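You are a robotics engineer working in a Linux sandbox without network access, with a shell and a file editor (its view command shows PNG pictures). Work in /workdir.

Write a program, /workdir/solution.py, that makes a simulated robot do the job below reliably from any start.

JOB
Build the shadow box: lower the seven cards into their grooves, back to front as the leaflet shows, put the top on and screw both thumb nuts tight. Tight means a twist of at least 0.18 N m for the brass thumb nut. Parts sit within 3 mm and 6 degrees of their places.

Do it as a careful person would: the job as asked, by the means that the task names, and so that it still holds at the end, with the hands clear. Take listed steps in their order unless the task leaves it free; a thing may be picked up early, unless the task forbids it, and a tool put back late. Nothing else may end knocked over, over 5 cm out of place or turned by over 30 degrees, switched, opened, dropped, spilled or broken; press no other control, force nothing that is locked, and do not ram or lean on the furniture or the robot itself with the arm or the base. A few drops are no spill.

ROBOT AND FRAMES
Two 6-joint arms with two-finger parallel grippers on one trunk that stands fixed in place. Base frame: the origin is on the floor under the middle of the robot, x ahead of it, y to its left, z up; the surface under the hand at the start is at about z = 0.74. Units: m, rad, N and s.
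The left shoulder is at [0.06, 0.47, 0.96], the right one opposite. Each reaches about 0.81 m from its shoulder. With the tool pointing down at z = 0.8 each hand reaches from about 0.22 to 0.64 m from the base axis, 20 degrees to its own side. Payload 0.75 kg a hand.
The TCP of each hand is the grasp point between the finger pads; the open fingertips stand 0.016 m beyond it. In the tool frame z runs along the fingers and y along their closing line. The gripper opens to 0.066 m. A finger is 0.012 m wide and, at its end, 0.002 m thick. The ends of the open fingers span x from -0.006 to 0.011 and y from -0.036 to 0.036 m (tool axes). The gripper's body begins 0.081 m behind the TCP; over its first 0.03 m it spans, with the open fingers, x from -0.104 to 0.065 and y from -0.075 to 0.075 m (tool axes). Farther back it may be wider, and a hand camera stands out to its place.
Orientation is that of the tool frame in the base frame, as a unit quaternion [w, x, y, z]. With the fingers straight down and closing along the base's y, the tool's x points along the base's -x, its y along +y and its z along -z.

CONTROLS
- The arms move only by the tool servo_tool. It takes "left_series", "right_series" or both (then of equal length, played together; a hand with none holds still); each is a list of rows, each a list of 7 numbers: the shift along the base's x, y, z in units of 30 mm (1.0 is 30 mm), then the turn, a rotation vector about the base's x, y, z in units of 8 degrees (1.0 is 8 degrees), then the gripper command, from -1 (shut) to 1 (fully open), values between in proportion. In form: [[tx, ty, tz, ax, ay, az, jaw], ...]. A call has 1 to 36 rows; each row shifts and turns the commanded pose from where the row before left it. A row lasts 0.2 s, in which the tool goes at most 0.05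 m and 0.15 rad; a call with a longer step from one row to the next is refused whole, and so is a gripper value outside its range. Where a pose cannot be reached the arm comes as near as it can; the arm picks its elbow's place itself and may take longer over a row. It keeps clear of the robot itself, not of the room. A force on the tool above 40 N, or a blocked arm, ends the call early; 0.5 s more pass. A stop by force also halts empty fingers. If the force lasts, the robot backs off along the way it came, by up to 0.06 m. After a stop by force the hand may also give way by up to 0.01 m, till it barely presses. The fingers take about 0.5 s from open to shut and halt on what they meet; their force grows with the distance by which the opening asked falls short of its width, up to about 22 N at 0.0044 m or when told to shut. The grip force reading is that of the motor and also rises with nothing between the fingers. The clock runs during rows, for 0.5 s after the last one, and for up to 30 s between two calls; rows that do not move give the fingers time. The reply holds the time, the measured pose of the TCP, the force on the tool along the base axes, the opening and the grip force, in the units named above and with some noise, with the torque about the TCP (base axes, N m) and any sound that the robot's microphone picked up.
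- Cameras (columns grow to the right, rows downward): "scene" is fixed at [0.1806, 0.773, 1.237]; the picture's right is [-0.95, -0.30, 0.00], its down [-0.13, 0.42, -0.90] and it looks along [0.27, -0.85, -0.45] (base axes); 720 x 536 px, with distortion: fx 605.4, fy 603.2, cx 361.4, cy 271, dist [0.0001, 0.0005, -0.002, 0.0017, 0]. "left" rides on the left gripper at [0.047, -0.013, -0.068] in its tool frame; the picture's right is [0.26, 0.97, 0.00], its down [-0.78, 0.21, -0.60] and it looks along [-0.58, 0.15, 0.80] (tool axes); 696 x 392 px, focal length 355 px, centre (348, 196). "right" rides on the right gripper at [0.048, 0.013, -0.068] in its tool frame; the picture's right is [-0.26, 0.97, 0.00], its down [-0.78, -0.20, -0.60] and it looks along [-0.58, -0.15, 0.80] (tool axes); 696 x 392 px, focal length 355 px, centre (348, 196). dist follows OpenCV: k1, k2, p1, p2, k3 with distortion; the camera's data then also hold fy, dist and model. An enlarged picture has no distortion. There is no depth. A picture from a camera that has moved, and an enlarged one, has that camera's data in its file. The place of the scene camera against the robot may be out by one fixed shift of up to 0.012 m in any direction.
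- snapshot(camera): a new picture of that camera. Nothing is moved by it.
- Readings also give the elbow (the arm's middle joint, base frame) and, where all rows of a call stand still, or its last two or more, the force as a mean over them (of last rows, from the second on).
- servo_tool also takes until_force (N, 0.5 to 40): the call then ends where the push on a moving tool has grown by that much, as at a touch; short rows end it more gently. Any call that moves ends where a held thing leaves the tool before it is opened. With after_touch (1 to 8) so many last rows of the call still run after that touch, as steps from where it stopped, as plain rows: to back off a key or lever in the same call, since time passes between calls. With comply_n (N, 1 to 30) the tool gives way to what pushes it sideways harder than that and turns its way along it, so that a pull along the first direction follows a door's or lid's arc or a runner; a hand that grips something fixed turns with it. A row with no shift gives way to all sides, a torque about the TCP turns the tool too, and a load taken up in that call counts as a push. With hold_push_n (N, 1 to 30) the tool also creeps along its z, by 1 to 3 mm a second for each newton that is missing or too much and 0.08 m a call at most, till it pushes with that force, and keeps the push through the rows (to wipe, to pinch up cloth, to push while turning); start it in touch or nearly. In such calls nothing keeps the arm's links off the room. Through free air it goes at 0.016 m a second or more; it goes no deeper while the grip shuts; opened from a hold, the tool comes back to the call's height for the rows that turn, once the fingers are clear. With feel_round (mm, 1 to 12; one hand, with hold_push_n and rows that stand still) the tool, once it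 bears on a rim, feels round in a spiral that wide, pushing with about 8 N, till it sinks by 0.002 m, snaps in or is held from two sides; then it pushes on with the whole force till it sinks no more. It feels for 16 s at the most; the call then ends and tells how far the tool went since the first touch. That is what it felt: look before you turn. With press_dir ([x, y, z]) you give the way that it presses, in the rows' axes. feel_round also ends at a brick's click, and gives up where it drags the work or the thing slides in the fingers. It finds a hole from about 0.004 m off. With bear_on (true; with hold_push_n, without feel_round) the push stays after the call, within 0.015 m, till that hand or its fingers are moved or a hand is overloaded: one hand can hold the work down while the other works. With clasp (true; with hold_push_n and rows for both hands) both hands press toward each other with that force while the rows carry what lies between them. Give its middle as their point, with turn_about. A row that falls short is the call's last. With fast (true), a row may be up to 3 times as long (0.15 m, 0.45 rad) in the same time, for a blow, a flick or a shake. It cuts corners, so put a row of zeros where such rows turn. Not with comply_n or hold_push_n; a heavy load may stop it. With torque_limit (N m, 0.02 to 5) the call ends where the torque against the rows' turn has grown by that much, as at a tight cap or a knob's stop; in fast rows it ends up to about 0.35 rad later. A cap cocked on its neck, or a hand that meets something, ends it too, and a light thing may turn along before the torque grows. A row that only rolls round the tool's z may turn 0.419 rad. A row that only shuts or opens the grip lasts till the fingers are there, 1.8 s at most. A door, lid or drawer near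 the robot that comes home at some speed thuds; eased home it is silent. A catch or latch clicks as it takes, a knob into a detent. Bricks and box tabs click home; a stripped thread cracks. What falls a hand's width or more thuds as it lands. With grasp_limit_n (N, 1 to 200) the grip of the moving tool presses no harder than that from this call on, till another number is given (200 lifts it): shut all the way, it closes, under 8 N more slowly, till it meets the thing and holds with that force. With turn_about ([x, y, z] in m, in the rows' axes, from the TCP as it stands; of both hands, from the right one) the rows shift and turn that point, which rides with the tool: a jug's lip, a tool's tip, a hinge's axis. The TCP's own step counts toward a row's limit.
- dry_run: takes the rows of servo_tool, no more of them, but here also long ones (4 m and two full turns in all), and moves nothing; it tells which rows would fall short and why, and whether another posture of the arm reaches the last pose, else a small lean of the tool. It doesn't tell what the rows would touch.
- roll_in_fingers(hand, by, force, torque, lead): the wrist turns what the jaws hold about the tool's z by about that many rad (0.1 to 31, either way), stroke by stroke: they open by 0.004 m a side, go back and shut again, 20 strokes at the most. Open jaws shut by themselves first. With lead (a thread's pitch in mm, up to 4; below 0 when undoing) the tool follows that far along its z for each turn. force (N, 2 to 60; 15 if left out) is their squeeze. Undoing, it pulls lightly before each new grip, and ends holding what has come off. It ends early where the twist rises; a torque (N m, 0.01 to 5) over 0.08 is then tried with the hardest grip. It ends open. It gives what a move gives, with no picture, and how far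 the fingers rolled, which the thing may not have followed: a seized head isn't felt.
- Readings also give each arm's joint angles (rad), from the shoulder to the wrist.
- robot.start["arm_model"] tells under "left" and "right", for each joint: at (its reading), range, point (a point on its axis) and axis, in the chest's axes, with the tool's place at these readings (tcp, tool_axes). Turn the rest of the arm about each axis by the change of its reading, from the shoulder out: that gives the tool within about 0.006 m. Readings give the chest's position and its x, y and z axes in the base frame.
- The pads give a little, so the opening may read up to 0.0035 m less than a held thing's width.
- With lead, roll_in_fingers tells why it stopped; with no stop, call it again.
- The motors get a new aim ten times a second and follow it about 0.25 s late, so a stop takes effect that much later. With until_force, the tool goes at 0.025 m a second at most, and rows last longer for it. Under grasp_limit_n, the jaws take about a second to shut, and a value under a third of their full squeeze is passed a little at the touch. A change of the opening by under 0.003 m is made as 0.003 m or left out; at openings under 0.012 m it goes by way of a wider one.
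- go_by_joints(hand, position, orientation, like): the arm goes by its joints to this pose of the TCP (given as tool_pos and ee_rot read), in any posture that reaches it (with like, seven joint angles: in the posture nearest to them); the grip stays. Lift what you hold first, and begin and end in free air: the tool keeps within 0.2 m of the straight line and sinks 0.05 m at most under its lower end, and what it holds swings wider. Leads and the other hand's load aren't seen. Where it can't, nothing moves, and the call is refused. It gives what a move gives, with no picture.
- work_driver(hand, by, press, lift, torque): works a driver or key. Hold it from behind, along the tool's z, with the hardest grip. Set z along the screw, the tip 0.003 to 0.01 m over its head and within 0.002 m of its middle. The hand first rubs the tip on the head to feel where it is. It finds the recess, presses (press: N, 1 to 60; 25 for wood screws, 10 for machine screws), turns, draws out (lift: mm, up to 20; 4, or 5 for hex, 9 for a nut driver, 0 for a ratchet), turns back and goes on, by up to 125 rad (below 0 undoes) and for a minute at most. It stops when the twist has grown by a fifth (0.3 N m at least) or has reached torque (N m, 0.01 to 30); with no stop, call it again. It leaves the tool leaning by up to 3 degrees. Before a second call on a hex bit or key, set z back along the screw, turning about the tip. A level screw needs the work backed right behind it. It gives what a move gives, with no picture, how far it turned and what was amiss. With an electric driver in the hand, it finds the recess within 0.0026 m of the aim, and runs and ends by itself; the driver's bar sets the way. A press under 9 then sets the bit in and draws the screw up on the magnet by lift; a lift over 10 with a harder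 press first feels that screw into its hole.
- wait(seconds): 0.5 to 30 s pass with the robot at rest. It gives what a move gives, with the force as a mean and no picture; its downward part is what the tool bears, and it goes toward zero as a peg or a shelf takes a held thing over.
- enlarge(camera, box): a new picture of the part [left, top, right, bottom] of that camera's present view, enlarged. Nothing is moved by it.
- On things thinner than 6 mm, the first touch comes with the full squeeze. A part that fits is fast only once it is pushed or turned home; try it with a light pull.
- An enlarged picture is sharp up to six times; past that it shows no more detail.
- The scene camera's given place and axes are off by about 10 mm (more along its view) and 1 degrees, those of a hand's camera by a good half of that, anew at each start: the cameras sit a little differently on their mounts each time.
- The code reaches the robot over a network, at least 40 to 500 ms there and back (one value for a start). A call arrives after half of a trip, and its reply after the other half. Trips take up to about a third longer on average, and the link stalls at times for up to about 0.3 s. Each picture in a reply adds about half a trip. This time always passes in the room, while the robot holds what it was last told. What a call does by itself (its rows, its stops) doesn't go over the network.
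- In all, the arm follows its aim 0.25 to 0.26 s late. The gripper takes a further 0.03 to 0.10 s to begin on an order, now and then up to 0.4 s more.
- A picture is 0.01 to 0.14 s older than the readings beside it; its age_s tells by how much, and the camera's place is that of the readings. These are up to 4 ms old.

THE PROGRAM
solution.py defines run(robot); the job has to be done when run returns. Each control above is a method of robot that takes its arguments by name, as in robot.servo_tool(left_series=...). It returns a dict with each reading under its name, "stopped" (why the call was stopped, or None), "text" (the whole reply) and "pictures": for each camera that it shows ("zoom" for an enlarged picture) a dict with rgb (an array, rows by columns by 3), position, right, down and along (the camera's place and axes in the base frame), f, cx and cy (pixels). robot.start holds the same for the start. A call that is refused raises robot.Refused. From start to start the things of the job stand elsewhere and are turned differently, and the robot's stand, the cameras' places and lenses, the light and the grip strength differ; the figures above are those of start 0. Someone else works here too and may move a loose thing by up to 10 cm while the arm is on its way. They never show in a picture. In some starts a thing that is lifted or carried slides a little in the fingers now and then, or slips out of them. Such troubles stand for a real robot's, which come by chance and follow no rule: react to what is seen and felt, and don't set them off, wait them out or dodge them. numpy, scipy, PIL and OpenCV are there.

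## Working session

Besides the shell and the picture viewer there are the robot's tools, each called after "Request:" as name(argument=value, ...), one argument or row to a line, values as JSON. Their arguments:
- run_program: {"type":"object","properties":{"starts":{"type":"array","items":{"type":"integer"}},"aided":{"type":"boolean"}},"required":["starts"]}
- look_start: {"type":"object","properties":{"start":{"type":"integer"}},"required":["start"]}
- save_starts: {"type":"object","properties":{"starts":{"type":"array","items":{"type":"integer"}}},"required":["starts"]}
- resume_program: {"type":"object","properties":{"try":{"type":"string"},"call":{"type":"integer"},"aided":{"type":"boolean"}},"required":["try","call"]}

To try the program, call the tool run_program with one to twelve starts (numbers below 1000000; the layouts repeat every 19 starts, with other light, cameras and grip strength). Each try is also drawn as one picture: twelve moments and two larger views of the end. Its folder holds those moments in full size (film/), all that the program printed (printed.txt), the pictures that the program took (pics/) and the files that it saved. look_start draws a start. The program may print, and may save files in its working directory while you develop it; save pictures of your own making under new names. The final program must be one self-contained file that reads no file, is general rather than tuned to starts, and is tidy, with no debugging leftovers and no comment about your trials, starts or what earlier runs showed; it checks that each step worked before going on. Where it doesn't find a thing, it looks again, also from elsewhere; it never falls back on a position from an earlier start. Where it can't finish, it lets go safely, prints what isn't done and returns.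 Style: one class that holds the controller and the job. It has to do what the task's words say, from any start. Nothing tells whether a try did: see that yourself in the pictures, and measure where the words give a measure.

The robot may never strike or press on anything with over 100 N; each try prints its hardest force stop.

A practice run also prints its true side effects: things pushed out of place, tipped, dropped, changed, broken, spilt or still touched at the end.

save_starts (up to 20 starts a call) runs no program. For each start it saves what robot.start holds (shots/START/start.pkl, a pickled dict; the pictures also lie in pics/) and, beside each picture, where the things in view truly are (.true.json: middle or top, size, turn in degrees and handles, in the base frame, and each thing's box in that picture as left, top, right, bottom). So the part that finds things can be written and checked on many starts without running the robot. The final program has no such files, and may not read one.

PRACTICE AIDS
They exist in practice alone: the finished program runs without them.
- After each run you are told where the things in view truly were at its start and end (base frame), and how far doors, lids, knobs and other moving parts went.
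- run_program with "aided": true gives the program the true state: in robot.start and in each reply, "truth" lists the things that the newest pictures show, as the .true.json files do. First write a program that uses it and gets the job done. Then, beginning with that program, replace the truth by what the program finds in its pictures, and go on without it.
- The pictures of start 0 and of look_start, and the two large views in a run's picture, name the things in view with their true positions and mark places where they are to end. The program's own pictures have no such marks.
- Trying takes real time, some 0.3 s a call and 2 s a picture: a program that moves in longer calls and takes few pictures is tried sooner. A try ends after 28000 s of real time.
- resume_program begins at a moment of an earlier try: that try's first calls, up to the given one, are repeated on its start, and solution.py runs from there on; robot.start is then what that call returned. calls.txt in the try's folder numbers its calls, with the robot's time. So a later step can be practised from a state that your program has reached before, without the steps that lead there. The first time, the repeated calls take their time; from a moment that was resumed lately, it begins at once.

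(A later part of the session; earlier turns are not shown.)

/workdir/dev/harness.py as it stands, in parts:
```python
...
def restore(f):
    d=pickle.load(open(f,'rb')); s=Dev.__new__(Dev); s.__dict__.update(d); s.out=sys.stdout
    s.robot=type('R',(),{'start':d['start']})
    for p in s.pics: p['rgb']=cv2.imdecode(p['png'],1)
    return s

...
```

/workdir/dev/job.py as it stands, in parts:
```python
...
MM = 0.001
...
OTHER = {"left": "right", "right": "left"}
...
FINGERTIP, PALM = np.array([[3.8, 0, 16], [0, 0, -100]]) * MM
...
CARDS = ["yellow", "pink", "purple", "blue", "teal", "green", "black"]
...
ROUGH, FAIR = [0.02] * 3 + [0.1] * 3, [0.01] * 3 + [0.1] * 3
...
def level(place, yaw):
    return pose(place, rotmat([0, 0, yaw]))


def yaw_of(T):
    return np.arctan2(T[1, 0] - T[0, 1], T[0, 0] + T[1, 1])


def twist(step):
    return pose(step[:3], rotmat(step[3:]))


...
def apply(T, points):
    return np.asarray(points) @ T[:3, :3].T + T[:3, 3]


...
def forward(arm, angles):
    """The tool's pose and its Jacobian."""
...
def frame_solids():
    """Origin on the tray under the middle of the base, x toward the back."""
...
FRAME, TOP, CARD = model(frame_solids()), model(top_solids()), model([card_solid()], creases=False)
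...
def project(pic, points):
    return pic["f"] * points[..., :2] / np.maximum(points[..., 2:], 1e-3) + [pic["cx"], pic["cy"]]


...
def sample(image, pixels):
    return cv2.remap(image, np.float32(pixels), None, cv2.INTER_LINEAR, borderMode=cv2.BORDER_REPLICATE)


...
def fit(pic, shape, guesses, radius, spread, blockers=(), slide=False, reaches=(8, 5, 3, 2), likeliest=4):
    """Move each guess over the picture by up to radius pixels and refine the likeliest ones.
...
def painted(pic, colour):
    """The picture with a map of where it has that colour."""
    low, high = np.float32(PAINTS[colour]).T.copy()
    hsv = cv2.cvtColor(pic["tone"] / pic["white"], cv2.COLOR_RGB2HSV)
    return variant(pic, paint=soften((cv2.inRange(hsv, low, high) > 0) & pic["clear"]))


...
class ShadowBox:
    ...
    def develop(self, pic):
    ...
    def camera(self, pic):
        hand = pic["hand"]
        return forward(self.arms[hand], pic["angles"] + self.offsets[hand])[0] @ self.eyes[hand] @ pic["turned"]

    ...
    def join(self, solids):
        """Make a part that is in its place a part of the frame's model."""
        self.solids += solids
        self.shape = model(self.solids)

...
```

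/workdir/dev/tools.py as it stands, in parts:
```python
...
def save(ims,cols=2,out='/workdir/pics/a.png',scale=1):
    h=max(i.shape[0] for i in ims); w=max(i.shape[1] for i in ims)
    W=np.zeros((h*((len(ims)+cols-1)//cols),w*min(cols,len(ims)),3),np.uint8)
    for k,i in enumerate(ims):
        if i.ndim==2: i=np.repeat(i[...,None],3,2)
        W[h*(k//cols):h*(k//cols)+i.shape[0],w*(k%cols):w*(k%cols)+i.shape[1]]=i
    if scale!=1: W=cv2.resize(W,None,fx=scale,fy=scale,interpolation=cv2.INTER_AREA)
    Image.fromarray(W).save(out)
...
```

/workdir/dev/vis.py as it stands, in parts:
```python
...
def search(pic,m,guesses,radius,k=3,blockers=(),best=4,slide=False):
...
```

Request:
run_program(
  starts=[200,201,202,203,204,205,206,207,208,209,210,211],
  aided=true,
)

```text
start 200: the program ran to its end; ended at 1077 s after 540 calls; force stops 0; side effects: none; picture: runs/045_start200/film.png
truly, at the start (base frame, m): black tree card middle [0.51, -0.18, 0.787], turned -90.0 degrees; green meadow card middle [0.505, 0.195, 0.787], turned -90.0 degrees; teal pine wood card middle [0.63, -0.18, 0.787], turned -90.0 degrees; blue hill card middle [0.565, 0.195, 0.787], turned -90.0 degrees; purple mountain card middle [0.57, -0.18, 0.787], turned -90.0 degrees; pink cloud card middle [0.445, 0.195, 0.787], turned -90.0 degrees; yellow sun card middle [0.625, 0.195, 0.787], turned -90.0 degrees; oak top with a knob middle [0.477, 0.325, 0.763], turned 2.0 degrees; brass thumb nut middle [0.588, -0.32, 0.751], turned 67.0 degrees; brass thumb nut middle [0.535, -0.3, 0.751], turned 90.0 degrees
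truly, at the end (base frame, m): black tree card middle [0.522, 0.012, 0.797], turned -90.0 degrees; green meadow card middle [0.531, 0.012, 0.797], turned -90.0 degrees; teal pine wood card middle [0.54, 0.011, 0.797], turned -90.0 degrees; oak top with a knob middle [0.549, 0.011, 0.851], turned -90.0 degrees; brass thumb nut middle [0.549, -0.056, 0.852], turned 26.0 degrees; brass thumb nut middle [0.549, 0.078, 0.852], turned 101.0 degrees; grooved oak frame middle [0.549, 0.011, 0.802], turned -90.0 degrees; shadow box project tray middle [0.53, 0.01, 0.75], turned -90.0 degrees
Trouble with putting the left nut on: the nut is not at the fingers.
The right nut is down and bore 0.31 N m.
The left nut is down and bore 0.31 N m.
The shadow box is built.

start 201: the program ran to its end; ended at 816 s after 516 calls; force stops 0; side effects: none; picture: runs/045_start201/film.png
truly, at the start (base frame, m): black tree card middle [0.41, -0.28, 0.787], turned -90.0 degrees; green meadow card middle [0.405, 0.095, 0.787], turned -90.0 degrees; teal pine wood card middle [0.53, -0.28, 0.787], turned -90.0 degrees; blue hill card middle [0.465, 0.095, 0.787], turned -90.0 degrees; purple mountain card middle [0.47, -0.28, 0.787], turned -90.0 degrees; pink cloud card middle [0.345, 0.095, 0.787], turned -90.0 degrees; yellow sun card middle [0.525, 0.095, 0.787], turned -90.0 degrees; oak top with a knob middle [0.413, 0.274, 0.766], turned 100.0 degrees; brass thumb nut middle [0.505, -0.4, 0.751], turned 90.0 degrees; brass thumb nut middle [0.435, -0.4, 0.751], turned 90.0 degrees; grooved oak frame middle [0.45, -0.09, 0.802], turned -90.0 degrees; shadow box project tray middle [0.43, -0.09, 0.75], turned -90.0 degrees
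truly, at the end (base frame, m): black tree card middle [0.317, -0.063, 0.797], turned -91.0 degrees; green meadow card middle [0.326, -0.063, 0.797], turned -90.0 degrees; teal pine wood card middle [0.335, -0.064, 0.797], turned -90.0 degrees; oak top with a knob middle [0.344, -0.064, 0.851], turned 90.0 degrees; brass thumb nut middle [0.508, -0.401, 0.757], turned 14.0 degrees; brass thumb nut middle [0.345, 0.004, 0.857], turned 69.0 degrees; grooved oak frame middle [0.344, -0.063, 0.802], turned -90.0 degrees; shadow box project tray middle [0.43, -0.09, 0.75], turned -90.0 degrees
Trouble with putting the left nut on: it is nowhere to be seen.
Trouble with putting the right nut on: it is nowhere to be seen.
Trouble with putting the right nut on: it is nowhere to be seen.
Trouble with putting the right nut on: it is nowhere to be seen.
Trouble with putting the right nut on: it is nowhere to be seen.
Trouble with putting the right nut on: it is nowhere to be seen.
Not done: putting the right nut on; tightening the right nut; tightening the left nut; putting the box back.

start 202: the program ran to its end; ended at 965 s after 569 calls; force stops 0; side effects: none; picture: runs/045_start202/film.png
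truly, at the start (base frame, m): black tree card middle [0.46, -0.18, 0.787], turned -90.0 degrees; green meadow card middle [0.455, 0.195, 0.787], turned -90.0 degrees; teal pine wood card middle [0.58, -0.18, 0.787], turned -90.0 degrees; blue hill card middle [0.515, 0.195, 0.787], turned -90.0 degrees; purple mountain card middle [0.52, -0.18, 0.787], turned -90.0 degrees; pink cloud card middle [0.395, 0.195, 0.787], turned -90.0 degrees; yellow sun card middle [0.575, 0.195, 0.787], turned -90.0 degrees; oak top with a knob middle [0.406, 0.353, 0.766], turned -6.0 degrees; brass thumb nut middle [0.555, -0.3, 0.751], turned 90.0 degrees; brass thumb nut middle [0.485, -0.3, 0.751], turned 90.0 degrees; grooved oak frame middle [0.499, 0.01, 0.802], turned -90.0 degrees; shadow box project tray middle [0.48, 0.01, 0.75], turned -90.0 degrees
truly, at the end (base frame, m): black tree card middle [0.475, 0.008, 0.797], turned -90.0 degrees; green meadow card middle [0.484, 0.009, 0.797], turned -90.0 degrees; teal pine wood card middle [0.493, 0.008, 0.797], turned -90.0 degrees; oak top with a knob middle [0.502, 0.009, 0.851], turned -90.0 degrees; brass thumb nut middle [0.502, 0.075, 0.852], turned 52.0 degrees; brass thumb nut middle [0.502, -0.059, 0.852], turned 55.0 degrees; grooved oak frame middle [0.502, 0.008, 0.802], turned -90.0 degrees; shadow box project tray middle [0.48, 0.01, 0.75], turned -90.0 degrees
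Trouble with putting the top on: it has slipped out of the fingers.
Trouble with putting the left nut on: it has slipped out of the fingers.
The right nut is down and bore 0.34 N m.
The left nut is down and bore 0.32 N m.
The shadow box is built.

start 203: the program ran to its end; ended at 769 s after 519 calls; force stops 0; side effects: none; picture: runs/045_start203/film.png
truly, at the start (base frame, m): black tree card middle [0.41, -0.18, 0.787], turned -90.0 degrees; green meadow card middle [0.405, 0.195, 0.787], turned -90.0 degrees; teal pine wood card middle [0.53, -0.18, 0.787], turned -90.0 degrees; blue hill card middle [0.465, 0.195, 0.787], turned -90.0 degrees; purple mountain card middle [0.47, -0.18, 0.787], turned -90.0 degrees; pink cloud card middle [0.345, 0.195, 0.787], turned -90.0 degrees; yellow sun card middle [0.525, 0.195, 0.787], turned -90.0 degrees; oak top with a knob middle [0.465, 0.363, 0.766], turned -63.0 degrees; brass thumb nut middle [0.498, -0.28, 0.751], turned 155.0 degrees; brass thumb nut middle [0.439, -0.284, 0.751], turned -98.0 degrees; grooved oak frame middle [0.449, 0.01, 0.802], turned -90.0 degrees; shadow box project tray middle [0.43, 0.01, 0.75], turned -90.0 degrees; shadow box leaflet middle [0.72, 0.031, 0.873], turned -96.0 degrees
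truly, at the end (base frame, m): black tree card middle [0.397, 0.005, 0.797], turned -91.0 degrees; green meadow card middle [0.406, 0.006, 0.797], turned -91.0 degrees; teal pine wood card middle [0.415, 0.005, 0.797], turned -91.0 degrees; blue hill card middle [0.424, 0.005, 0.797], turned -91.0 degrees; oak top with a knob middle [0.424, 0.006, 0.851], turned -91.0 degrees; brass thumb nut middle [0.5, -0.282, 0.757], turned -180.0 degrees; brass thumb nut middle [0.425, 0.072, 0.857], turned -53.0 degrees; grooved oak frame middle [0.424, 0.005, 0.802], turned -91.0 degrees; shadow box project tray middle [0.43, 0.01, 0.75], turned -90.0 degrees
Trouble with putting the left nut on: it is nowhere to be seen.
Trouble with putting the right nut on: it is nowhere to be seen.
Trouble with putting the right nut on: it is nowhere to be seen.
Trouble with putting the right nut on: it is nowhere to be seen.
Trouble with putting the right nut on: it is nowhere to be seen.
Trouble with putting the right nut on: it is nowhere to be seen.
Not done: putting the right nut on; tightening the right nut; tightening the left nut; putting the box back.

start 204: the program ran to its end; ended at 800 s after 513 calls; force stops 0; side effects: none; picture: runs/045_start204/film.png
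truly, at the start (base frame, m): black tree card middle [0.51, -0.23, 0.787], turned -90.0 degrees; green meadow card middle [0.505, 0.145, 0.787], turned -90.0 degrees; teal pine wood card middle [0.63, -0.23, 0.787], turned -90.0 degrees; blue hill card middle [0.565, 0.145, 0.787], turned -90.0 degrees; purple mountain card middle [0.57, -0.23, 0.787], turned -90.0 degrees; pink cloud card middle [0.445, 0.145, 0.787], turned -90.0 degrees; yellow sun card middle [0.625, 0.145, 0.787], turned -90.0 degrees; oak top with a knob middle [0.432, 0.289, 0.766], turned -12.0 degrees; brass thumb nut middle [0.585, -0.356, 0.751], turned 146.0 degrees; brass thumb nut middle [0.535, -0.35, 0.751], turned 90.0 degrees; grooved oak frame middle [0.55, -0.04, 0.802], turned -90.0 degrees; shadow box project tray middle [0.53, -0.04, 0.75], turned -90.0 degrees
truly, at the end (base frame, m): black tree card middle [0.524, -0.041, 0.797], turned -90.0 degrees; green meadow card middle [0.533, -0.041, 0.797], turned -90.0 degrees; teal pine wood card middle [0.542, -0.041, 0.797], turned -90.0 degrees; blue hill card middle [0.551, -0.041, 0.797], turned -90.0 degrees; oak top with a knob middle [0.552, -0.039, 0.851], turned -90.0 degrees; brass thumb nut middle [0.552, 0.027, 0.852], turned 165.0 degrees; brass thumb nut middle [0.552, -0.107, 0.852], turned 62.0 degrees; grooved oak frame middle [0.551, -0.04, 0.802], turned -90.0 degrees; shadow box project tray middle [0.53, -0.04, 0.75], turned -90.0 degrees
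Trouble with putting the left nut on: the nut is not at the fingers.
The right nut is down and bore 0.31 N m.
The left nut is down and bore 0.31 N m.
The shadow box is built.

start 205: the program ran to its end; ended at 847 s after 546 calls; force stops 0; side effects: none; picture: runs/045_start205/film.png
truly, at the start (base frame, m): black tree card middle [0.51, -0.23, 0.787], turned -90.0 degrees; green meadow card middle [0.505, 0.145, 0.787], turned -90.0 degrees; teal pine wood card middle [0.63, -0.23, 0.787], turned -90.0 degrees; blue hill card middle [0.565, 0.145, 0.787], turned -90.0 degrees; purple mountain card middle [0.57, -0.23, 0.787], turned -90.0 degrees; pink cloud card middle [0.445, 0.145, 0.787], turned -90.0 degrees; yellow sun card middle [0.625, 0.145, 0.787], turned -90.0 degrees; oak top with a knob middle [0.494, 0.358, 0.767], turned 73.0 degrees; brass thumb nut middle [0.605, -0.35, 0.751], turned 90.0 degrees; brass thumb nut middle [0.535, -0.35, 0.751], turned 90.0 degrees; grooved oak frame middle [0.55, -0.04, 0.802], turned -90.0 degrees; shadow box project tray middle [0.53, -0.04, 0.75], turned -90.0 degrees
truly, at the end (base frame, m): black tree card middle [0.522, -0.039, 0.797], turned -89.0 degrees; green meadow card middle [0.531, -0.039, 0.797], turned -89.0 degrees; teal pine wood card middle [0.54, -0.039, 0.797], turned -89.0 degrees; blue hill card middle [0.55, -0.039, 0.797], turned -89.0 degrees; oak top with a knob middle [0.549, -0.038, 0.851], turned 91.0 degrees; brass thumb nut middle [0.548, 0.028, 0.852], turned 59.0 degrees; brass thumb nut middle [0.55, -0.106, 0.852], turned 70.0 degrees; grooved oak frame middle [0.549, -0.039, 0.802], turned -89.0 degrees; shadow box project tray middle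 [0.53, -0.04, 0.75], turned -90.0 degrees
Trouble with putting the top on: it has slipped out of the fingers.
Trouble with putting the left nut on: the nut is not at the fingers.
The right nut is down and bore 0.32 N m.
The left nut is down and bore 0.30 N m.
The shadow box is built.

start 206: the program ran to its end; ended at 1039 s after 616 calls; force stops 0; side effects: none; picture: runs/045_start206/film.png
truly, at the start (base frame, m): black tree card middle [0.51, -0.18, 0.787], turned -90.0 degrees; green meadow card middle [0.505, 0.195, 0.787], turned -90.0 degrees; teal pine wood card middle [0.63, -0.18, 0.787], turned -90.0 degrees; blue hill card middle [0.565, 0.195, 0.787], turned -90.0 degrees; purple mountain card middle [0.57, -0.18, 0.787], turned -90.0 degrees; pink cloud card middle [0.445, 0.195, 0.787], turned -90.0 degrees; yellow sun card middle [0.625, 0.195, 0.787], turned -90.0 degrees; oak top with a knob middle [0.513, 0.4, 0.767], turned -153.0 degrees; brass thumb nut middle [0.613, -0.295, 0.751], turned 72.0 degrees; brass thumb nut middle [0.535, -0.3, 0.751], turned 90.0 degrees
truly, at the end (base frame, m): black tree card middle [0.524, 0.009, 0.797], turned -90.0 degrees; green meadow card middle [0.532, 0.008, 0.797], turned -90.0 degrees; teal pine wood card middle [0.542, 0.008, 0.797], turned -90.0 degrees; oak top with a knob middle [0.55, 0.009, 0.851], turned 90.0 degrees; brass thumb nut middle [0.551, 0.075, 0.852], turned 73.0 degrees; brass thumb nut middle [0.551, -0.059, 0.852], turned -135.0 degrees; grooved oak frame middle [0.55, 0.008, 0.802], turned -90.0 degrees; shadow box project tray middle [0.53, 0.01, 0.75], turned -90.0 degrees
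Trouble with putting the left nut on: it has slipped out of the fingers.
The right nut is down and bore 0.34 N m.
The left nut is down and bore 0.25 N m.
The shadow box is built.

start 207: the program ran to its end; ended at 336 s after 235 calls; force stops 0; side effects: none; picture: runs/045_start207/film.png
truly, at the start (base frame, m): black tree card middle [0.41, -0.28, 0.787], turned -90.0 degrees; green meadow card middle [0.405, 0.095, 0.787], turned -90.0 degrees; teal pine wood card middle [0.53, -0.28, 0.787], turned -90.0 degrees; blue hill card middle [0.465, 0.095, 0.787], turned -90.0 degrees; purple mountain card middle [0.47, -0.28, 0.787], turned -90.0 degrees; pink cloud card middle [0.345, 0.095, 0.787], turned -90.0 degrees; yellow sun card middle [0.525, 0.095, 0.787], turned -90.0 degrees; oak top with a knob middle [0.435, 0.288, 0.767], turned -173.0 degrees; brass thumb nut middle [0.493, -0.414, 0.751], turned -142.0 degrees; brass thumb nut middle [0.428, -0.412, 0.751], turned 4.0 degrees; grooved oak frame middle [0.449, -0.09, 0.802], turned -90.0 degrees; shadow box project tray middle [0.43, -0.09, 0.75], turned -90.0 degrees; shadow box leaflet middle [0.749, -0.027, 0.873], turned -85.0 degrees
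truly, at the end (base frame, m): black tree card middle [0.41, -0.28, 0.787], turned -90.0 degrees; green meadow card middle [0.405, 0.095, 0.787], turned -90.0 degrees; teal pine wood card middle [0.53, -0.28, 0.787], turned -90.0 degrees; blue hill card middle [0.465, 0.095, 0.787], turned -90.0 degrees; purple mountain card middle [0.47, -0.28, 0.787], turned -90.0 degrees; pink cloud card middle [0.374, -0.079, 0.814], turned -170.0 degrees; yellow sun card middle [0.387, -0.062, 0.797], turned -91.0 degrees; oak top with a knob middle [0.435, 0.288, 0.767], turned -173.0 degrees; brass thumb nut middle [0.493, -0.414, 0.751], turned -142.0 degrees; brass thumb nut middle [0.428, -0.412, 0.751], turned 4.0 degrees; grooved oak frame middle [0.36, -0.061, 0.802], turned -91.0 degrees; shadow box project tray middle [0.43, -0.09, 0.75], turned -90.0 degrees
Trouble with putting the pink card in: it has slipped out of the fingers.
Trouble with putting the pink card in: it is nowhere to be seen.
Trouble with putting the pink card in: it is nowhere to be seen.
Trouble with putting the pink card in: it is nowhere to be seen.
Trouble with putting the pink card in: it is nowhere to be seen.
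Not done: putting the pink card in; putting the purple card in; putting the blue card in; putting the teal card in; putting the green card in; putting the black card in; putting the top on; putting the left nut on; putting the right nut on; tightening the right nut; tightening the left nut; putting the box back.

start 208: the program ran to its end; ended at 639 s after 339 calls; force stops 0; side effects: none; picture: runs/045_start208/film.png
truly, at the start (base frame, m): black tree card middle [0.36, -0.18, 0.787], turned -90.0 degrees; green meadow card middle [0.355, 0.195, 0.787], turned -90.0 degrees; teal pine wood card middle [0.48, -0.18, 0.787], turned -90.0 degrees; blue hill card middle [0.415, 0.195, 0.787], turned -90.0 degrees; purple mountain card middle [0.42, -0.18, 0.787], turned -90.0 degrees; pink cloud card middle [0.295, 0.195, 0.787], turned -90.0 degrees; yellow sun card middle [0.475, 0.195, 0.787], turned -90.0 degrees; oak top with a knob middle [0.465, 0.379, 0.767], turned 130.0 degrees; brass thumb nut middle [0.455, -0.3, 0.751], turned 90.0 degrees; brass thumb nut middle [0.385, -0.3, 0.751], turned 90.0 degrees; grooved oak frame middle [0.399, 0.01, 0.802], turned -90.0 degrees; shadow box project tray middle [0.38, 0.01, 0.75], turned -90.0 degrees; shadow box leaflet middle [0.674, 0.031, 0.873], turned -92.0 degrees
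truly, at the end (base frame, m): black tree card middle [0.365, 0.012, 0.797], turned -90.0 degrees; green meadow card middle [0.374, 0.011, 0.797], turned -90.0 degrees; teal pine wood card middle [0.383, 0.011, 0.797], turned -90.0 degrees; blue hill card middle [0.392, 0.011, 0.797], turned -90.0 degrees; purple mountain card middle [0.401, 0.011, 0.797], turned -90.0 degrees; oak top with a knob middle [0.392, 0.012, 0.851], turned 90.0 degrees; brass thumb nut middle [0.395, -0.105, 0.757], turned -33.0 degrees; brass thumb nut middle [0.393, 0.079, 0.857], turned 143.0 degrees; grooved oak frame middle [0.392, 0.012, 0.802], turned -90.0 degrees; shadow box project tray middle [0.38, 0.01, 0.75], turned -90.0 degrees
Trouble with putting the left nut on: it has slipped out of the fingers.
Trouble with putting the right nut on: the hand has no room to set it upright.
Trouble with putting the right nut on: the hand has no room to set it upright.
Trouble with putting the right nut on: the hand has no room to set it upright.
Trouble with putting the right nut on: the hand has no room to set it upright.
Trouble with putting the right nut on: the hand has no room to set it upright.
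Not done: putting the right nut on; tightening the right nut; tightening the left nut; putting the box back.

start 209: the program ran to its end; ended at 822 s after 470 calls; force stops 0; side effects: none; picture: runs/045_start209/film.png
truly, at the start (base frame, m): black tree card middle [0.46, -0.23, 0.787], turned -90.0 degrees; green meadow card middle [0.455, 0.145, 0.787], turned -90.0 degrees; teal pine wood card middle [0.58, -0.23, 0.787], turned -90.0 degrees; blue hill card middle [0.515, 0.145, 0.787], turned -90.0 degrees; purple mountain card middle [0.52, -0.23, 0.787], turned -90.0 degrees; pink cloud card middle [0.395, 0.145, 0.787], turned -90.0 degrees; yellow sun card middle [0.575, 0.145, 0.787], turned -90.0 degrees; oak top with a knob middle [0.477, 0.315, 0.766], turned 17.0 degrees; brass thumb nut middle [0.555, -0.35, 0.751], turned 90.0 degrees; brass thumb nut middle [0.495, -0.331, 0.751], turned 154.0 degrees; grooved oak frame middle [0.499, -0.04, 0.802], turned -90.0 degrees; shadow box project tray middle [0.48, -0.04, 0.75], turned -90.0 degrees
truly, at the end (base frame, m): black tree card middle [0.473, -0.039, 0.797], turned -90.0 degrees; green meadow card middle [0.482, -0.039, 0.797], turned -90.0 degrees; teal pine wood card middle [0.491, -0.04, 0.797], turned -90.0 degrees; blue hill card middle [0.5, -0.039, 0.797], turned -90.0 degrees; oak top with a knob middle [0.5, -0.039, 0.851], turned -90.0 degrees; brass thumb nut middle [0.5, -0.106, 0.852], turned 68.0 degrees; brass thumb nut middle [0.5, 0.028, 0.852], turned -7.0 degrees; grooved oak frame middle [0.5, -0.039, 0.802], turned -90.0 degrees; shadow box project tray middle [0.48, -0.04, 0.75], turned -90.0 degrees
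Trouble with putting the left nut on: it has slipped out of the fingers.
The right nut is down and bore 0.36 N m.
The left nut is down and bore 0.31 N m.
The shadow box is built.

start 210: the program ran to its end; ended at 868 s after 535 calls; force stops 0; side effects: none; picture: runs/045_start210/film.png
truly, at the start (base frame, m): black tree card middle [0.51, -0.18, 0.787], turned -90.0 degrees; green meadow card middle [0.505, 0.195, 0.787], turned -90.0 degrees; teal pine wood card middle [0.63, -0.18, 0.787], turned -90.0 degrees; blue hill card middle [0.565, 0.195, 0.787], turned -90.0 degrees; purple mountain card middle [0.57, -0.18, 0.787], turned -90.0 degrees; pink cloud card middle [0.445, 0.195, 0.787], turned -90.0 degrees; yellow sun card middle [0.625, 0.195, 0.787], turned -90.0 degrees; oak top with a knob middle [0.505, 0.377, 0.767], turned -41.0 degrees; brass thumb nut middle [0.605, -0.3, 0.751], turned 90.0 degrees; brass thumb nut middle [0.535, -0.3, 0.751], turned 90.0 degrees; grooved oak frame middle [0.549, 0.01, 0.802], turned -90.0 degrees; shadow box project tray middle [0.53, 0.01, 0.75], turned -90.0 degrees
truly, at the end (base frame, m): black tree card middle [0.523, 0.008, 0.797], turned -90.0 degrees; green meadow card middle [0.532, 0.008, 0.797], turned -90.0 degrees; teal pine wood card middle [0.541, 0.008, 0.797], turned -90.0 degrees; oak top with a knob middle [0.55, 0.009, 0.851], turned -90.0 degrees; brass thumb nut middle [0.55, 0.075, 0.852], turned 102.0 degrees; brass thumb nut middle [0.55, -0.059, 0.852], turned 40.0 degrees; grooved oak frame middle [0.55, 0.008, 0.802], turned -90.0 degrees
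Trouble with putting the left nut on: it has slipped out of the fingers.
The right nut is down and bore 0.32 N m.
The left nut is down and bore 0.33 N m.
The shadow box is built.

start 211: the program ran to its end; ended at 586 s after 328 calls; force stops 0; side effects: none; picture: runs/045_start211/film.png
truly, at the start (base frame, m): black tree card middle [0.46, -0.18, 0.787], turned -90.0 degrees; green meadow card middle [0.455, 0.195, 0.787], turned -90.0 degrees; teal pine wood card middle [0.58, -0.18, 0.787], turned -90.0 degrees; blue hill card middle [0.515, 0.195, 0.787], turned -90.0 degrees; purple mountain card middle [0.52, -0.18, 0.787], turned -90.0 degrees; pink cloud card middle [0.395, 0.195, 0.787], turned -90.0 degrees; yellow sun card middle [0.575, 0.195, 0.787], turned -90.0 degrees; oak top with a knob middle [0.374, 0.352, 0.767], turned 17.0 degrees; brass thumb nut middle [0.555, -0.3, 0.751], turned 90.0 degrees; brass thumb nut middle [0.478, -0.32, 0.751], turned 27.0 degrees; grooved oak frame middle [0.5, 0.01, 0.802], turned -90.0 degrees; shadow box project tray middle [0.48, 0.01, 0.75], turned -90.0 degrees
truly, at the end (base frame, m): black tree card middle [0.395, 0.009, 0.797], turned -90.0 degrees; green meadow card middle [0.403, 0.008, 0.797], turned -90.0 degrees; oak top with a knob middle [0.421, 0.009, 0.851], turned -90.0 degrees; brass thumb nut middle [0.421, 0.075, 0.857], turned 141.0 degrees; brass thumb nut middle [0.481, -0.169, 0.754], turned -80.0 degrees; grooved oak frame middle [0.421, 0.008, 0.802], turned -90.0 degrees; shadow box project tray middle [0.48, 0.01, 0.75], turned -90.0 degrees
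Trouble with putting the left nut on: it has slipped out of the fingers.
Trouble with putting the right nut on: the hand has no room to set it upright.
Trouble with putting the right nut on: the hand has no room to set it upright.
Trouble with putting the right nut on: the hand has no room to set it upright.
Trouble with putting the right nut on: the hand has no room to set it upright.
Trouble with putting the right nut on: the hand has no room to set it upright.
Not done: putting the right nut on; tightening the right nut; tightening the left nut; putting the box back.
```

```bash
cd /workdir; sed -n '/STEP putting the pink/,$p' runs/045_start207/log.txt | head -42 | cut -c1-200
```

```text
 59  94.7 STEP putting the pink card in
 60  97.5   mv left [342. 108. 901.] [ 90. -24.  -0.] err [-0.2 -1.   9.3] 0.6deg st 0.416 F [3.4, -4.3, -1.1] op 0.0661
 61  98.9   mv left [342. 108. 881.] [ 90. -24.  -0.] err [-2.   1.3  1.4] 0.3deg st 0.410 F [1.7, -0.8, 0.3] op 0.0661
 62  98.9 pink 0.707 (array([ 0.06, -2.59, -0.1 ]), array([1.94, 0.03, 0.16]))
 63 100.3   mv left [345. 108. 853.] [ 90. -24.  -0.] err [-1.1 -0.9  0.8] 0.2deg st 0.407 F [-1.7, 1.8, -0.2] op 0.0244
 64 101.7   mv left [345. 108. 833.] [ 90. -24.  -0.] err [ 0.4  1.  -1.6] 0.5deg st 0.403 F [0.4, 0.2, -0.8] op 0.0244
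 65 102.8   mv left [345. 108. 833.] [ 90. -24.  -0.] err [ 1.2 -1.2 -0.1] 0.3deg st 0.403 F [4.7, -4.6, -0.1] op 0.0244
 66 104.0   mv left [345. 108. 833.] [ 90. -24.  -0.] err [-0.9  0.8 -1.6] 0.7deg st 0.403 F [0.8, -2.1, -2.3] op 0.0244
 67 105.2   mv left [345. 108. 833.] [ 90. -24.  -0.] err [0.1 0.  0.7] 0.5deg st 0.403 F [-1.4, 0.6, -2.6] op 0.0244
 68 106.2 grip 0.001 33.5
 69 107.8   mv left [344. 108. 859.] [ 90. -25.  -0.] err [ 0.7 -0.4  0.3] 0.4deg st 0.406 F [3.1, -3.3, -1.2] op 0.0011
 70 109.5   mv left [345. 108. 964.] [ 90. -24.  -0.] err [ 1.4 -1.3 -1.6] 0.2deg st 0.440 F [-3.0, 2.7, -2.5] op 0.0011
 71 111.8    servo_tool STOP stopped in row 7 (left hand): the held thing left the tool; the commanded pose is now the measured one ['stopped in row 7 (left hand): the held thing left the tool; the co
 71 111.8 TROUBLE putting the pink card in it has slipped out of the fingers
 71 111.8 STEP putting the pink card in
 74 115.1   mv left [ 377.  -47. 1004.] [ 90. -24.  -0.] err [ 0.7  0.9 -0.5] 0.2deg st 0.585 F [-8.8, 11.5, -6.5] op 0.0199
 77 118.2   mv right [ 269. -208. 1011.] [64. 26. -6.] err [ 0.4 -0.  -1.1] 0.3deg st 0.343 F [-1.5, -1.1, -2.0] op 0.0661
 78 124.0   mv left [266.  88. 953.] [-65. -26.  -7.] err [-0.   0.5  5.8] 3.1deg st 0.387 F [0.8, -2.8, 0.0] op 0.0658
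 79 124.0 frame 0.756 [-0.62 -0.49  1.12 -0.06  0.11  0.08]
 80 124.0 frame 0.771 [ 0.02 -0.01  0.    0.01 -0.    0.  ]
 80 124.0 seat pink [0.38 0.42 0.43 0.43 0.42 0.42]
 81 128.0   mv left [232.  97. 970.] [-5. -7.  6.] err [-0.7  0.7 -0.2] 1.5deg st 0.448 F [0.3, -1.6, -0.9] op 0.0658
 82 128.0 find pink 0 None
 83 130.3   mv left [336. 233. 969.] [-5. -7.  6.] err [ 1.4 -0.5  2.4] 0.7deg st 0.419 F [0.2, 0.6, -1.4] op 0.0658
 84 130.3 find pink 0 None
 85 133.8   mv right [ 335. -407.  970.] [5. 7. 6.] err [-2.7  1.  -2.2] 0.8deg st 0.363 F [-0.7, -0.9, -2.1] op 0.0661
 86 133.8 find pink 0 None
 87 136.2   mv left [336.  73. 969.] [-5. -7.  6.] err [-0.1  0.5 -6.4] 0.6deg st 0.519 F [-0.2, 1.8, -1.0] op 0.0658
 88 136.2 find pink 0 None
 89 138.5   mv right [ 335. -247.  970.] [5. 7. 6.] err [ 2.2 -2.4 -2.6] 0.6deg st 0.412 F [-1.1, -2.5, -2.9] op 0.0661
 90 138.5 find pink 0 None
 91 141.0   mv left [186. 213. 969.] [-5. -7.  6.] err [ 0.7 -1.   8.2] 1.0deg st 0.344 F [2.4, -2.3, 1.7] op 0.0658
 92 141.0 find pink 0 None
 93 143.5   mv right [ 185. -387.  970.] [5. 7. 6.] err [0.7 1.6 7.6] 1.5deg st 0.260 F [-1.0, 1.5, 2.2] op 0.0661
 94 143.5 find pink 0 None
 95 146.1   mv left [186.  13. 969.] [-5. -7.  6.] err [ 0.1  1.5 -7. ] 0.9deg st 0.501 F [-1.0, 6.0, -3.3] op 0.0658
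 96 146.1 find pink 0 None
 97 148.6   mv right [ 185. -187.  970.] [5. 7. 6.] err [-0.9 -1.6 -5.3] 1.1deg st 0.362 F [-1.7, -4.6, -3.9] op 0.0661
 98 148.6 find pink 0 None
 99 152.1   mv left [429.  99. 969.] [-75.   3.   9.] err [-0.5 -2.7 -3. ] 2.6deg st 0.590 F [6.9, -7.7, 3.3] op 0.0658
100 152.1 find pink 0 None
101 155.6   mv right [ 449. -254.  970.] [75. -3.  9.] err [-0.4  0.3 -7.1] 2.6deg st 0.521 F [-0.8, -1.2, -1.5] op 0.0661
```

View /workdir/runs/045_start207/film.png

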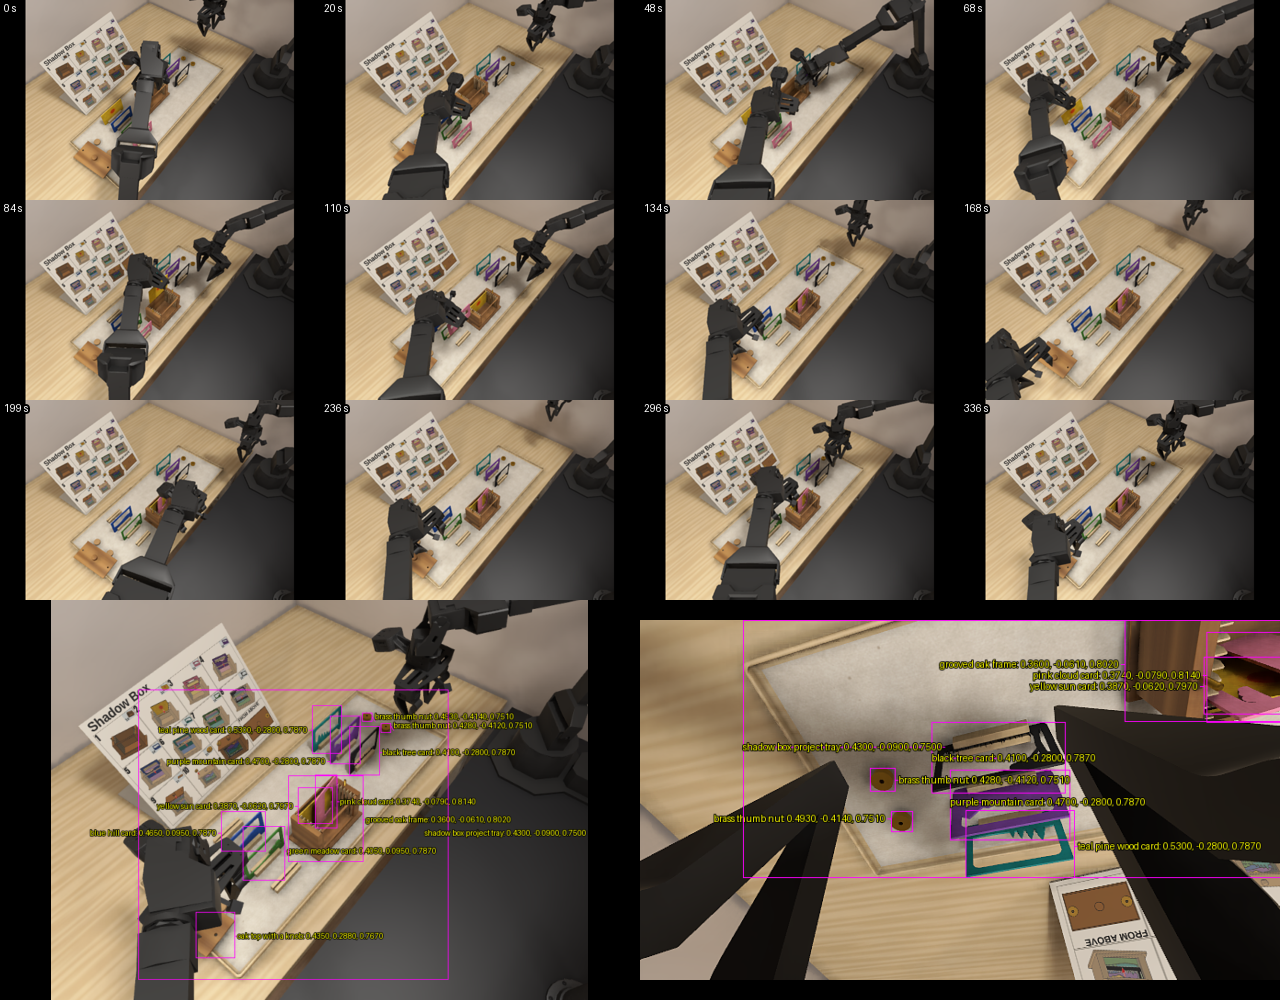

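```bash
cd /workdir && cat > t.py <<'E'
import re,glob,numpy as np,sys
sys.path.insert(0,'dev')
from job import *
np.set_printoptions(precision=1,suppress=True)
n=0
for f in sorted(glob.glob('runs/0[2-4]*/log.txt')):
    run=f.split('/')[1]
    if int(run[:3])<28: continue
    step=None; out=[]
    for l in open(f):
        if 'STEP' in l: first=True
        m=re.search(r'\d (yellow|pink|purple|blue|teal|green|black) \S+ \[.*?\] moved \[(.*?)\]',l)
        if m and first:
            first=False; n+=1
            v=np.array(m.group(2).split(),float); T=twist(v/[1e3,1e3,1e3,57,57,57]); p=np.array([0,0,.08]); d=(apply(T,p)-p)*1e3
            if abs(d[1])>4 or abs(d[2])>3 or abs(v[3])>5: out.append('%s dy %.0f dz %.0f roll %.0f'%(m.group(1),d[1],d[2],v[3]))
        if 'TROUBLE' in l and 'slipped' in l: out.append('OUT:'+l.split('putting')[-1][:14] if 'putting' in l else 'OUT')
    if out: print(run,'; '.join(out))
print(n)
E
python3 t.py | cut -c1-220
```

```text
032_start0 blue dy 1 dz -3 roll -0
032_start1 pink dy 0 dz -6 roll 0; black dy -0 dz -5 roll -0
033_start14 yellow dy 4 dz 1 roll -0
033_start7 purple dy 1 dz -6 roll -0; black dy -0 dz -4 roll 0
035_start100 yellow dy -0 dz -4 roll 0; black dy -2 dz -4 roll -0
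035_start102 teal dy -1 dz -5 roll -0; green dy -0 dz -4 roll 0
035_start104 pink dy 5 dz -5 roll 0; black dy -0 dz -4 roll 0
035_start105 yellow dy 0 dz -5 roll 1
035_start106 pink dy -6 dz -2 roll -0
035_start107 purple dy -0 dz -6 roll -1
035_start108 yellow dy 0 dz -5 roll 2
037_start106 pink dy 1 dz -3 roll 1
038_start112 teal dy 4 dz 4 roll -1
038_start119 blue dy -1 dz -4 roll 0
038_start121 green dy -1 dz -5 roll 0
038_start125 yellow dy 1 dz -6 roll 0
039_start126 OUT: the right nut
039_start133 OUT: the top on it
040_start140 purple dy -0 dz -3 roll 0; OUT: the left nut 
040_start141 blue dy -1 dz -4 roll -0; OUT: the left nut 
040_start142 OUT: the right nut
040_start143 OUT: the top on it
040_start144 pink dy -1 dz -7 roll 1; purple dy -0 dz -6 roll 0; OUT: the top on it
040_start145 yellow dy 2 dz -4 roll -1; black dy -5 dz -3 roll -0; OUT: the left nut 
040_start146 yellow dy -1 dz -3 roll 1
040_start147 yellow dy 1 dz 4 roll 0
040_start149 pink dy 2 dz -6 roll 0; blue dy -1 dz -6 roll 1
040_start150 OUT: the top on it
041_start153 yellow dy 3 dz 4 roll -0; teal dy -0 dz 4 roll -0
041_start154 OUT: the top on it
041_start157 yellow dy -0 dz -10 roll 2
041_start159 OUT: the left nut 
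041_start160 OUT: the right nut
041_start162 blue dy -3 dz -4 roll 0
042_start181 OUT: the top on it
042_start182 black dy -1 dz -3 roll -0
044_start1 OUT
045_start202 OUT: the top on it; OUT: the left nut 
045_start204 teal dy 1 dz -6 roll -1
045_start205 teal dy -1 dz -8 roll -1; OUT: the top on it
045_start206 OUT: the left nut 
045_start207 OUT: the pink card
045_start208 OUT: the left nut 
045_start209 green dy -1 dz -4 roll 0; black dy -2 dz -5 roll 0; OUT: the left nut 
045_start210 OUT: the left nut 
045_start211 OUT: the left nut 
566
```

```bash
cd /workdir && grep -n "held thing" runs/045_start207/log.txt | cut -c1-600; ls runs/045_start207/pics | sed -n '20,40p' | tr '\n' ' '; python3 - <<'E'
import sys; sys.path.insert(0,'dev')
from tools import *
s=restore('runs/045_start207/log.pkl')
save([p['rgb'] for p in s.pics if p['call'] in (62,79,80,88)],2)
E
```

```text
87: 71 111.8    servo_tool STOP stopped in row 7 (left hand): the held thing left the tool; the commanded pose is now the measured one ['stopped in row 7 (left hand): the held thing left the tool; the commanded pose is now the measured one']
018_zoom.png 021_zoom.json 021_zoom.png 023_left.json 023_left.png 026_right.json 026_right.png 030_zoom.json 030_zoom.png 043_zoom.json 043_zoom.png 049_left.json 049_left.png 061_zoom.json 061_zoom.png 069_zoom.json 069_zoom.png 073_zoom.json 073_zoom.png 077_left.json 077_left.png 
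```

View /workdir/pics/a.png

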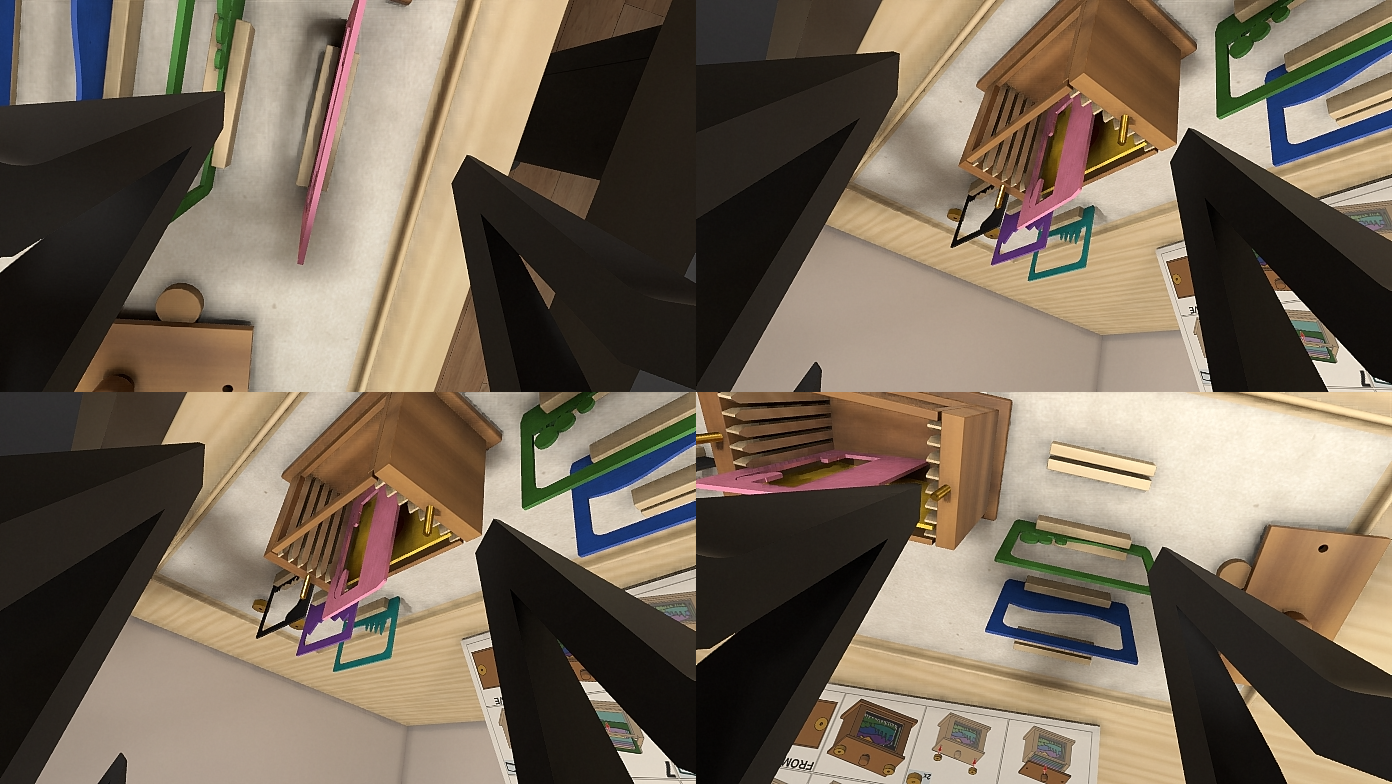

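```bash
cd /workdir && cat > t.py <<'E'
import re,glob,numpy as np,sys
sys.path.insert(0,'dev')
from job import *
np.set_printoptions(precision=1,suppress=True,linewidth=200)
nut=[];top=[]
for f in sorted(glob.glob('runs/0[2-4]*/log.txt')):
    run=f.split('/')[1]
    if int(run[:3])<35 or run[:3]=='044': continue
    step='';first=False
    for l in open(f):
        if 'STEP' in l: step=l; first=False
        if ' grip ' in l: first=True
        if 'INDUCED' in l: first=False
        m=re.search(r'\d nut \S+ \[(.*?)\]',l)
        if m and first and 'nut on' in step:
            first=False; v=np.array(m.group(1).split(),float); nut.append((v[2],np.hypot(v[3],v[4]),run))
        m=re.search(r'\d top \S+ \[.*?\] moved \[(.*?)\]',l)
        if m and first:
            first=False; v=np.array(m.group(1).split(),float); top.append((v[2],np.hypot(v[3],v[4]),run))
        if first and 'TROUBLE' in l and ('nut on' in step or 'top on' in step): print(run,l.strip()[:110]); first=False
print('nut',len(nut),np.sort([n[0] for n in nut])[:25]); print('top',len(top),np.sort([n[0] for n in top])[:25])
E
python3 t.py
python3 - <<'E'
import sys; sys.path.insert(0,'/workdir/dev')
from tools import *
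s=restore('/workdir/runs/045_start209/log.pkl'); ims=[]; done=set()
for p in s.pics:
    p=s.develop(p)
    if p['frame'] is None or p['hand'] is None or p['f']<400 or p['f']>440: continue
    o=OTHER[p['hand']]; ang,op=p['both'][o]
    if op>0.003: continue
    k=min(p['nsol']-len(frame_solids()),6); c=CARDS[k]
    if c in done: continue
    tool=forward(s.arms[o],ang+s.offsets[o])[0]; tip=apply(tool,FINGERTIP); back=inv(s.camera(p))
    T,q,_=fit(painted(p,c),CARD,[back@level(tip-[0,0,.076],yaw_of(p['frame']))],0.05*p['f'],FAIR)
    if q<.6: continue
    done.add(c)
    Y,Z=np.meshgrid(np.arange(65,-65,-.4),np.arange(92,-4,-.4)); P=np.stack([0*Y,Y,Z],2)*MM
    im=sample(p['rgb'],project(p,apply(T,P))).copy()
    for z in (84,76,68): im[int((92-z)/.4),::4]=(255,0,0)
    ims.append(im)
save(ims,4)
E
```

```text
035_start105 276 441.5 TROUBLE putting the right nut on the nut is not at the fingers
035_start107 253 415.8 TROUBLE putting the right nut on the nut is not at the fingers
035_start108 247 378.3 TROUBLE putting the left nut on the nut is not at the fingers
038_start125 259 422.4 TROUBLE putting the right nut on the nut is not at the fingers
039_start126 120 185.8 TROUBLE putting the right nut on it has slipped out of the fingers
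039_start133 49  96.5 TROUBLE putting the top on it has slipped out of the fingers
040_start150 183 310.9 TROUBLE putting the top on it has slipped out of the fingers
041_start154 202 361.9 TROUBLE putting the top on it has slipped out of the fingers
042_start181 214 376.2 TROUBLE putting the top on it has slipped out of the fingers
045_start202 219 375.5 TROUBLE putting the top on it has slipped out of the fingers
045_start205 216 342.8 TROUBLE putting the top on it has slipped out of the fingers
nut 139 [-3.8 -3.4 -3.2 -3.1 -3.  -3.  -3.  -2.7 -1.1 -0.6 -0.5 -0.4 -0.3 -0.2 -0.2 -0.1 -0.1 -0.  -0.   0.1  0.1  0.1  0.1  0.1  0.1]
top 80 [-7.  -7.  -7.  -6.4 -5.6 -5.  -4.3 -4.  -3.4 -3.2 -3.1 -2.7 -2.7 -2.2 -2.  -1.8 -1.7 -1.6 -1.5 -1.3 -1.1 -1.  -0.9 -0.9 -0.9]
```

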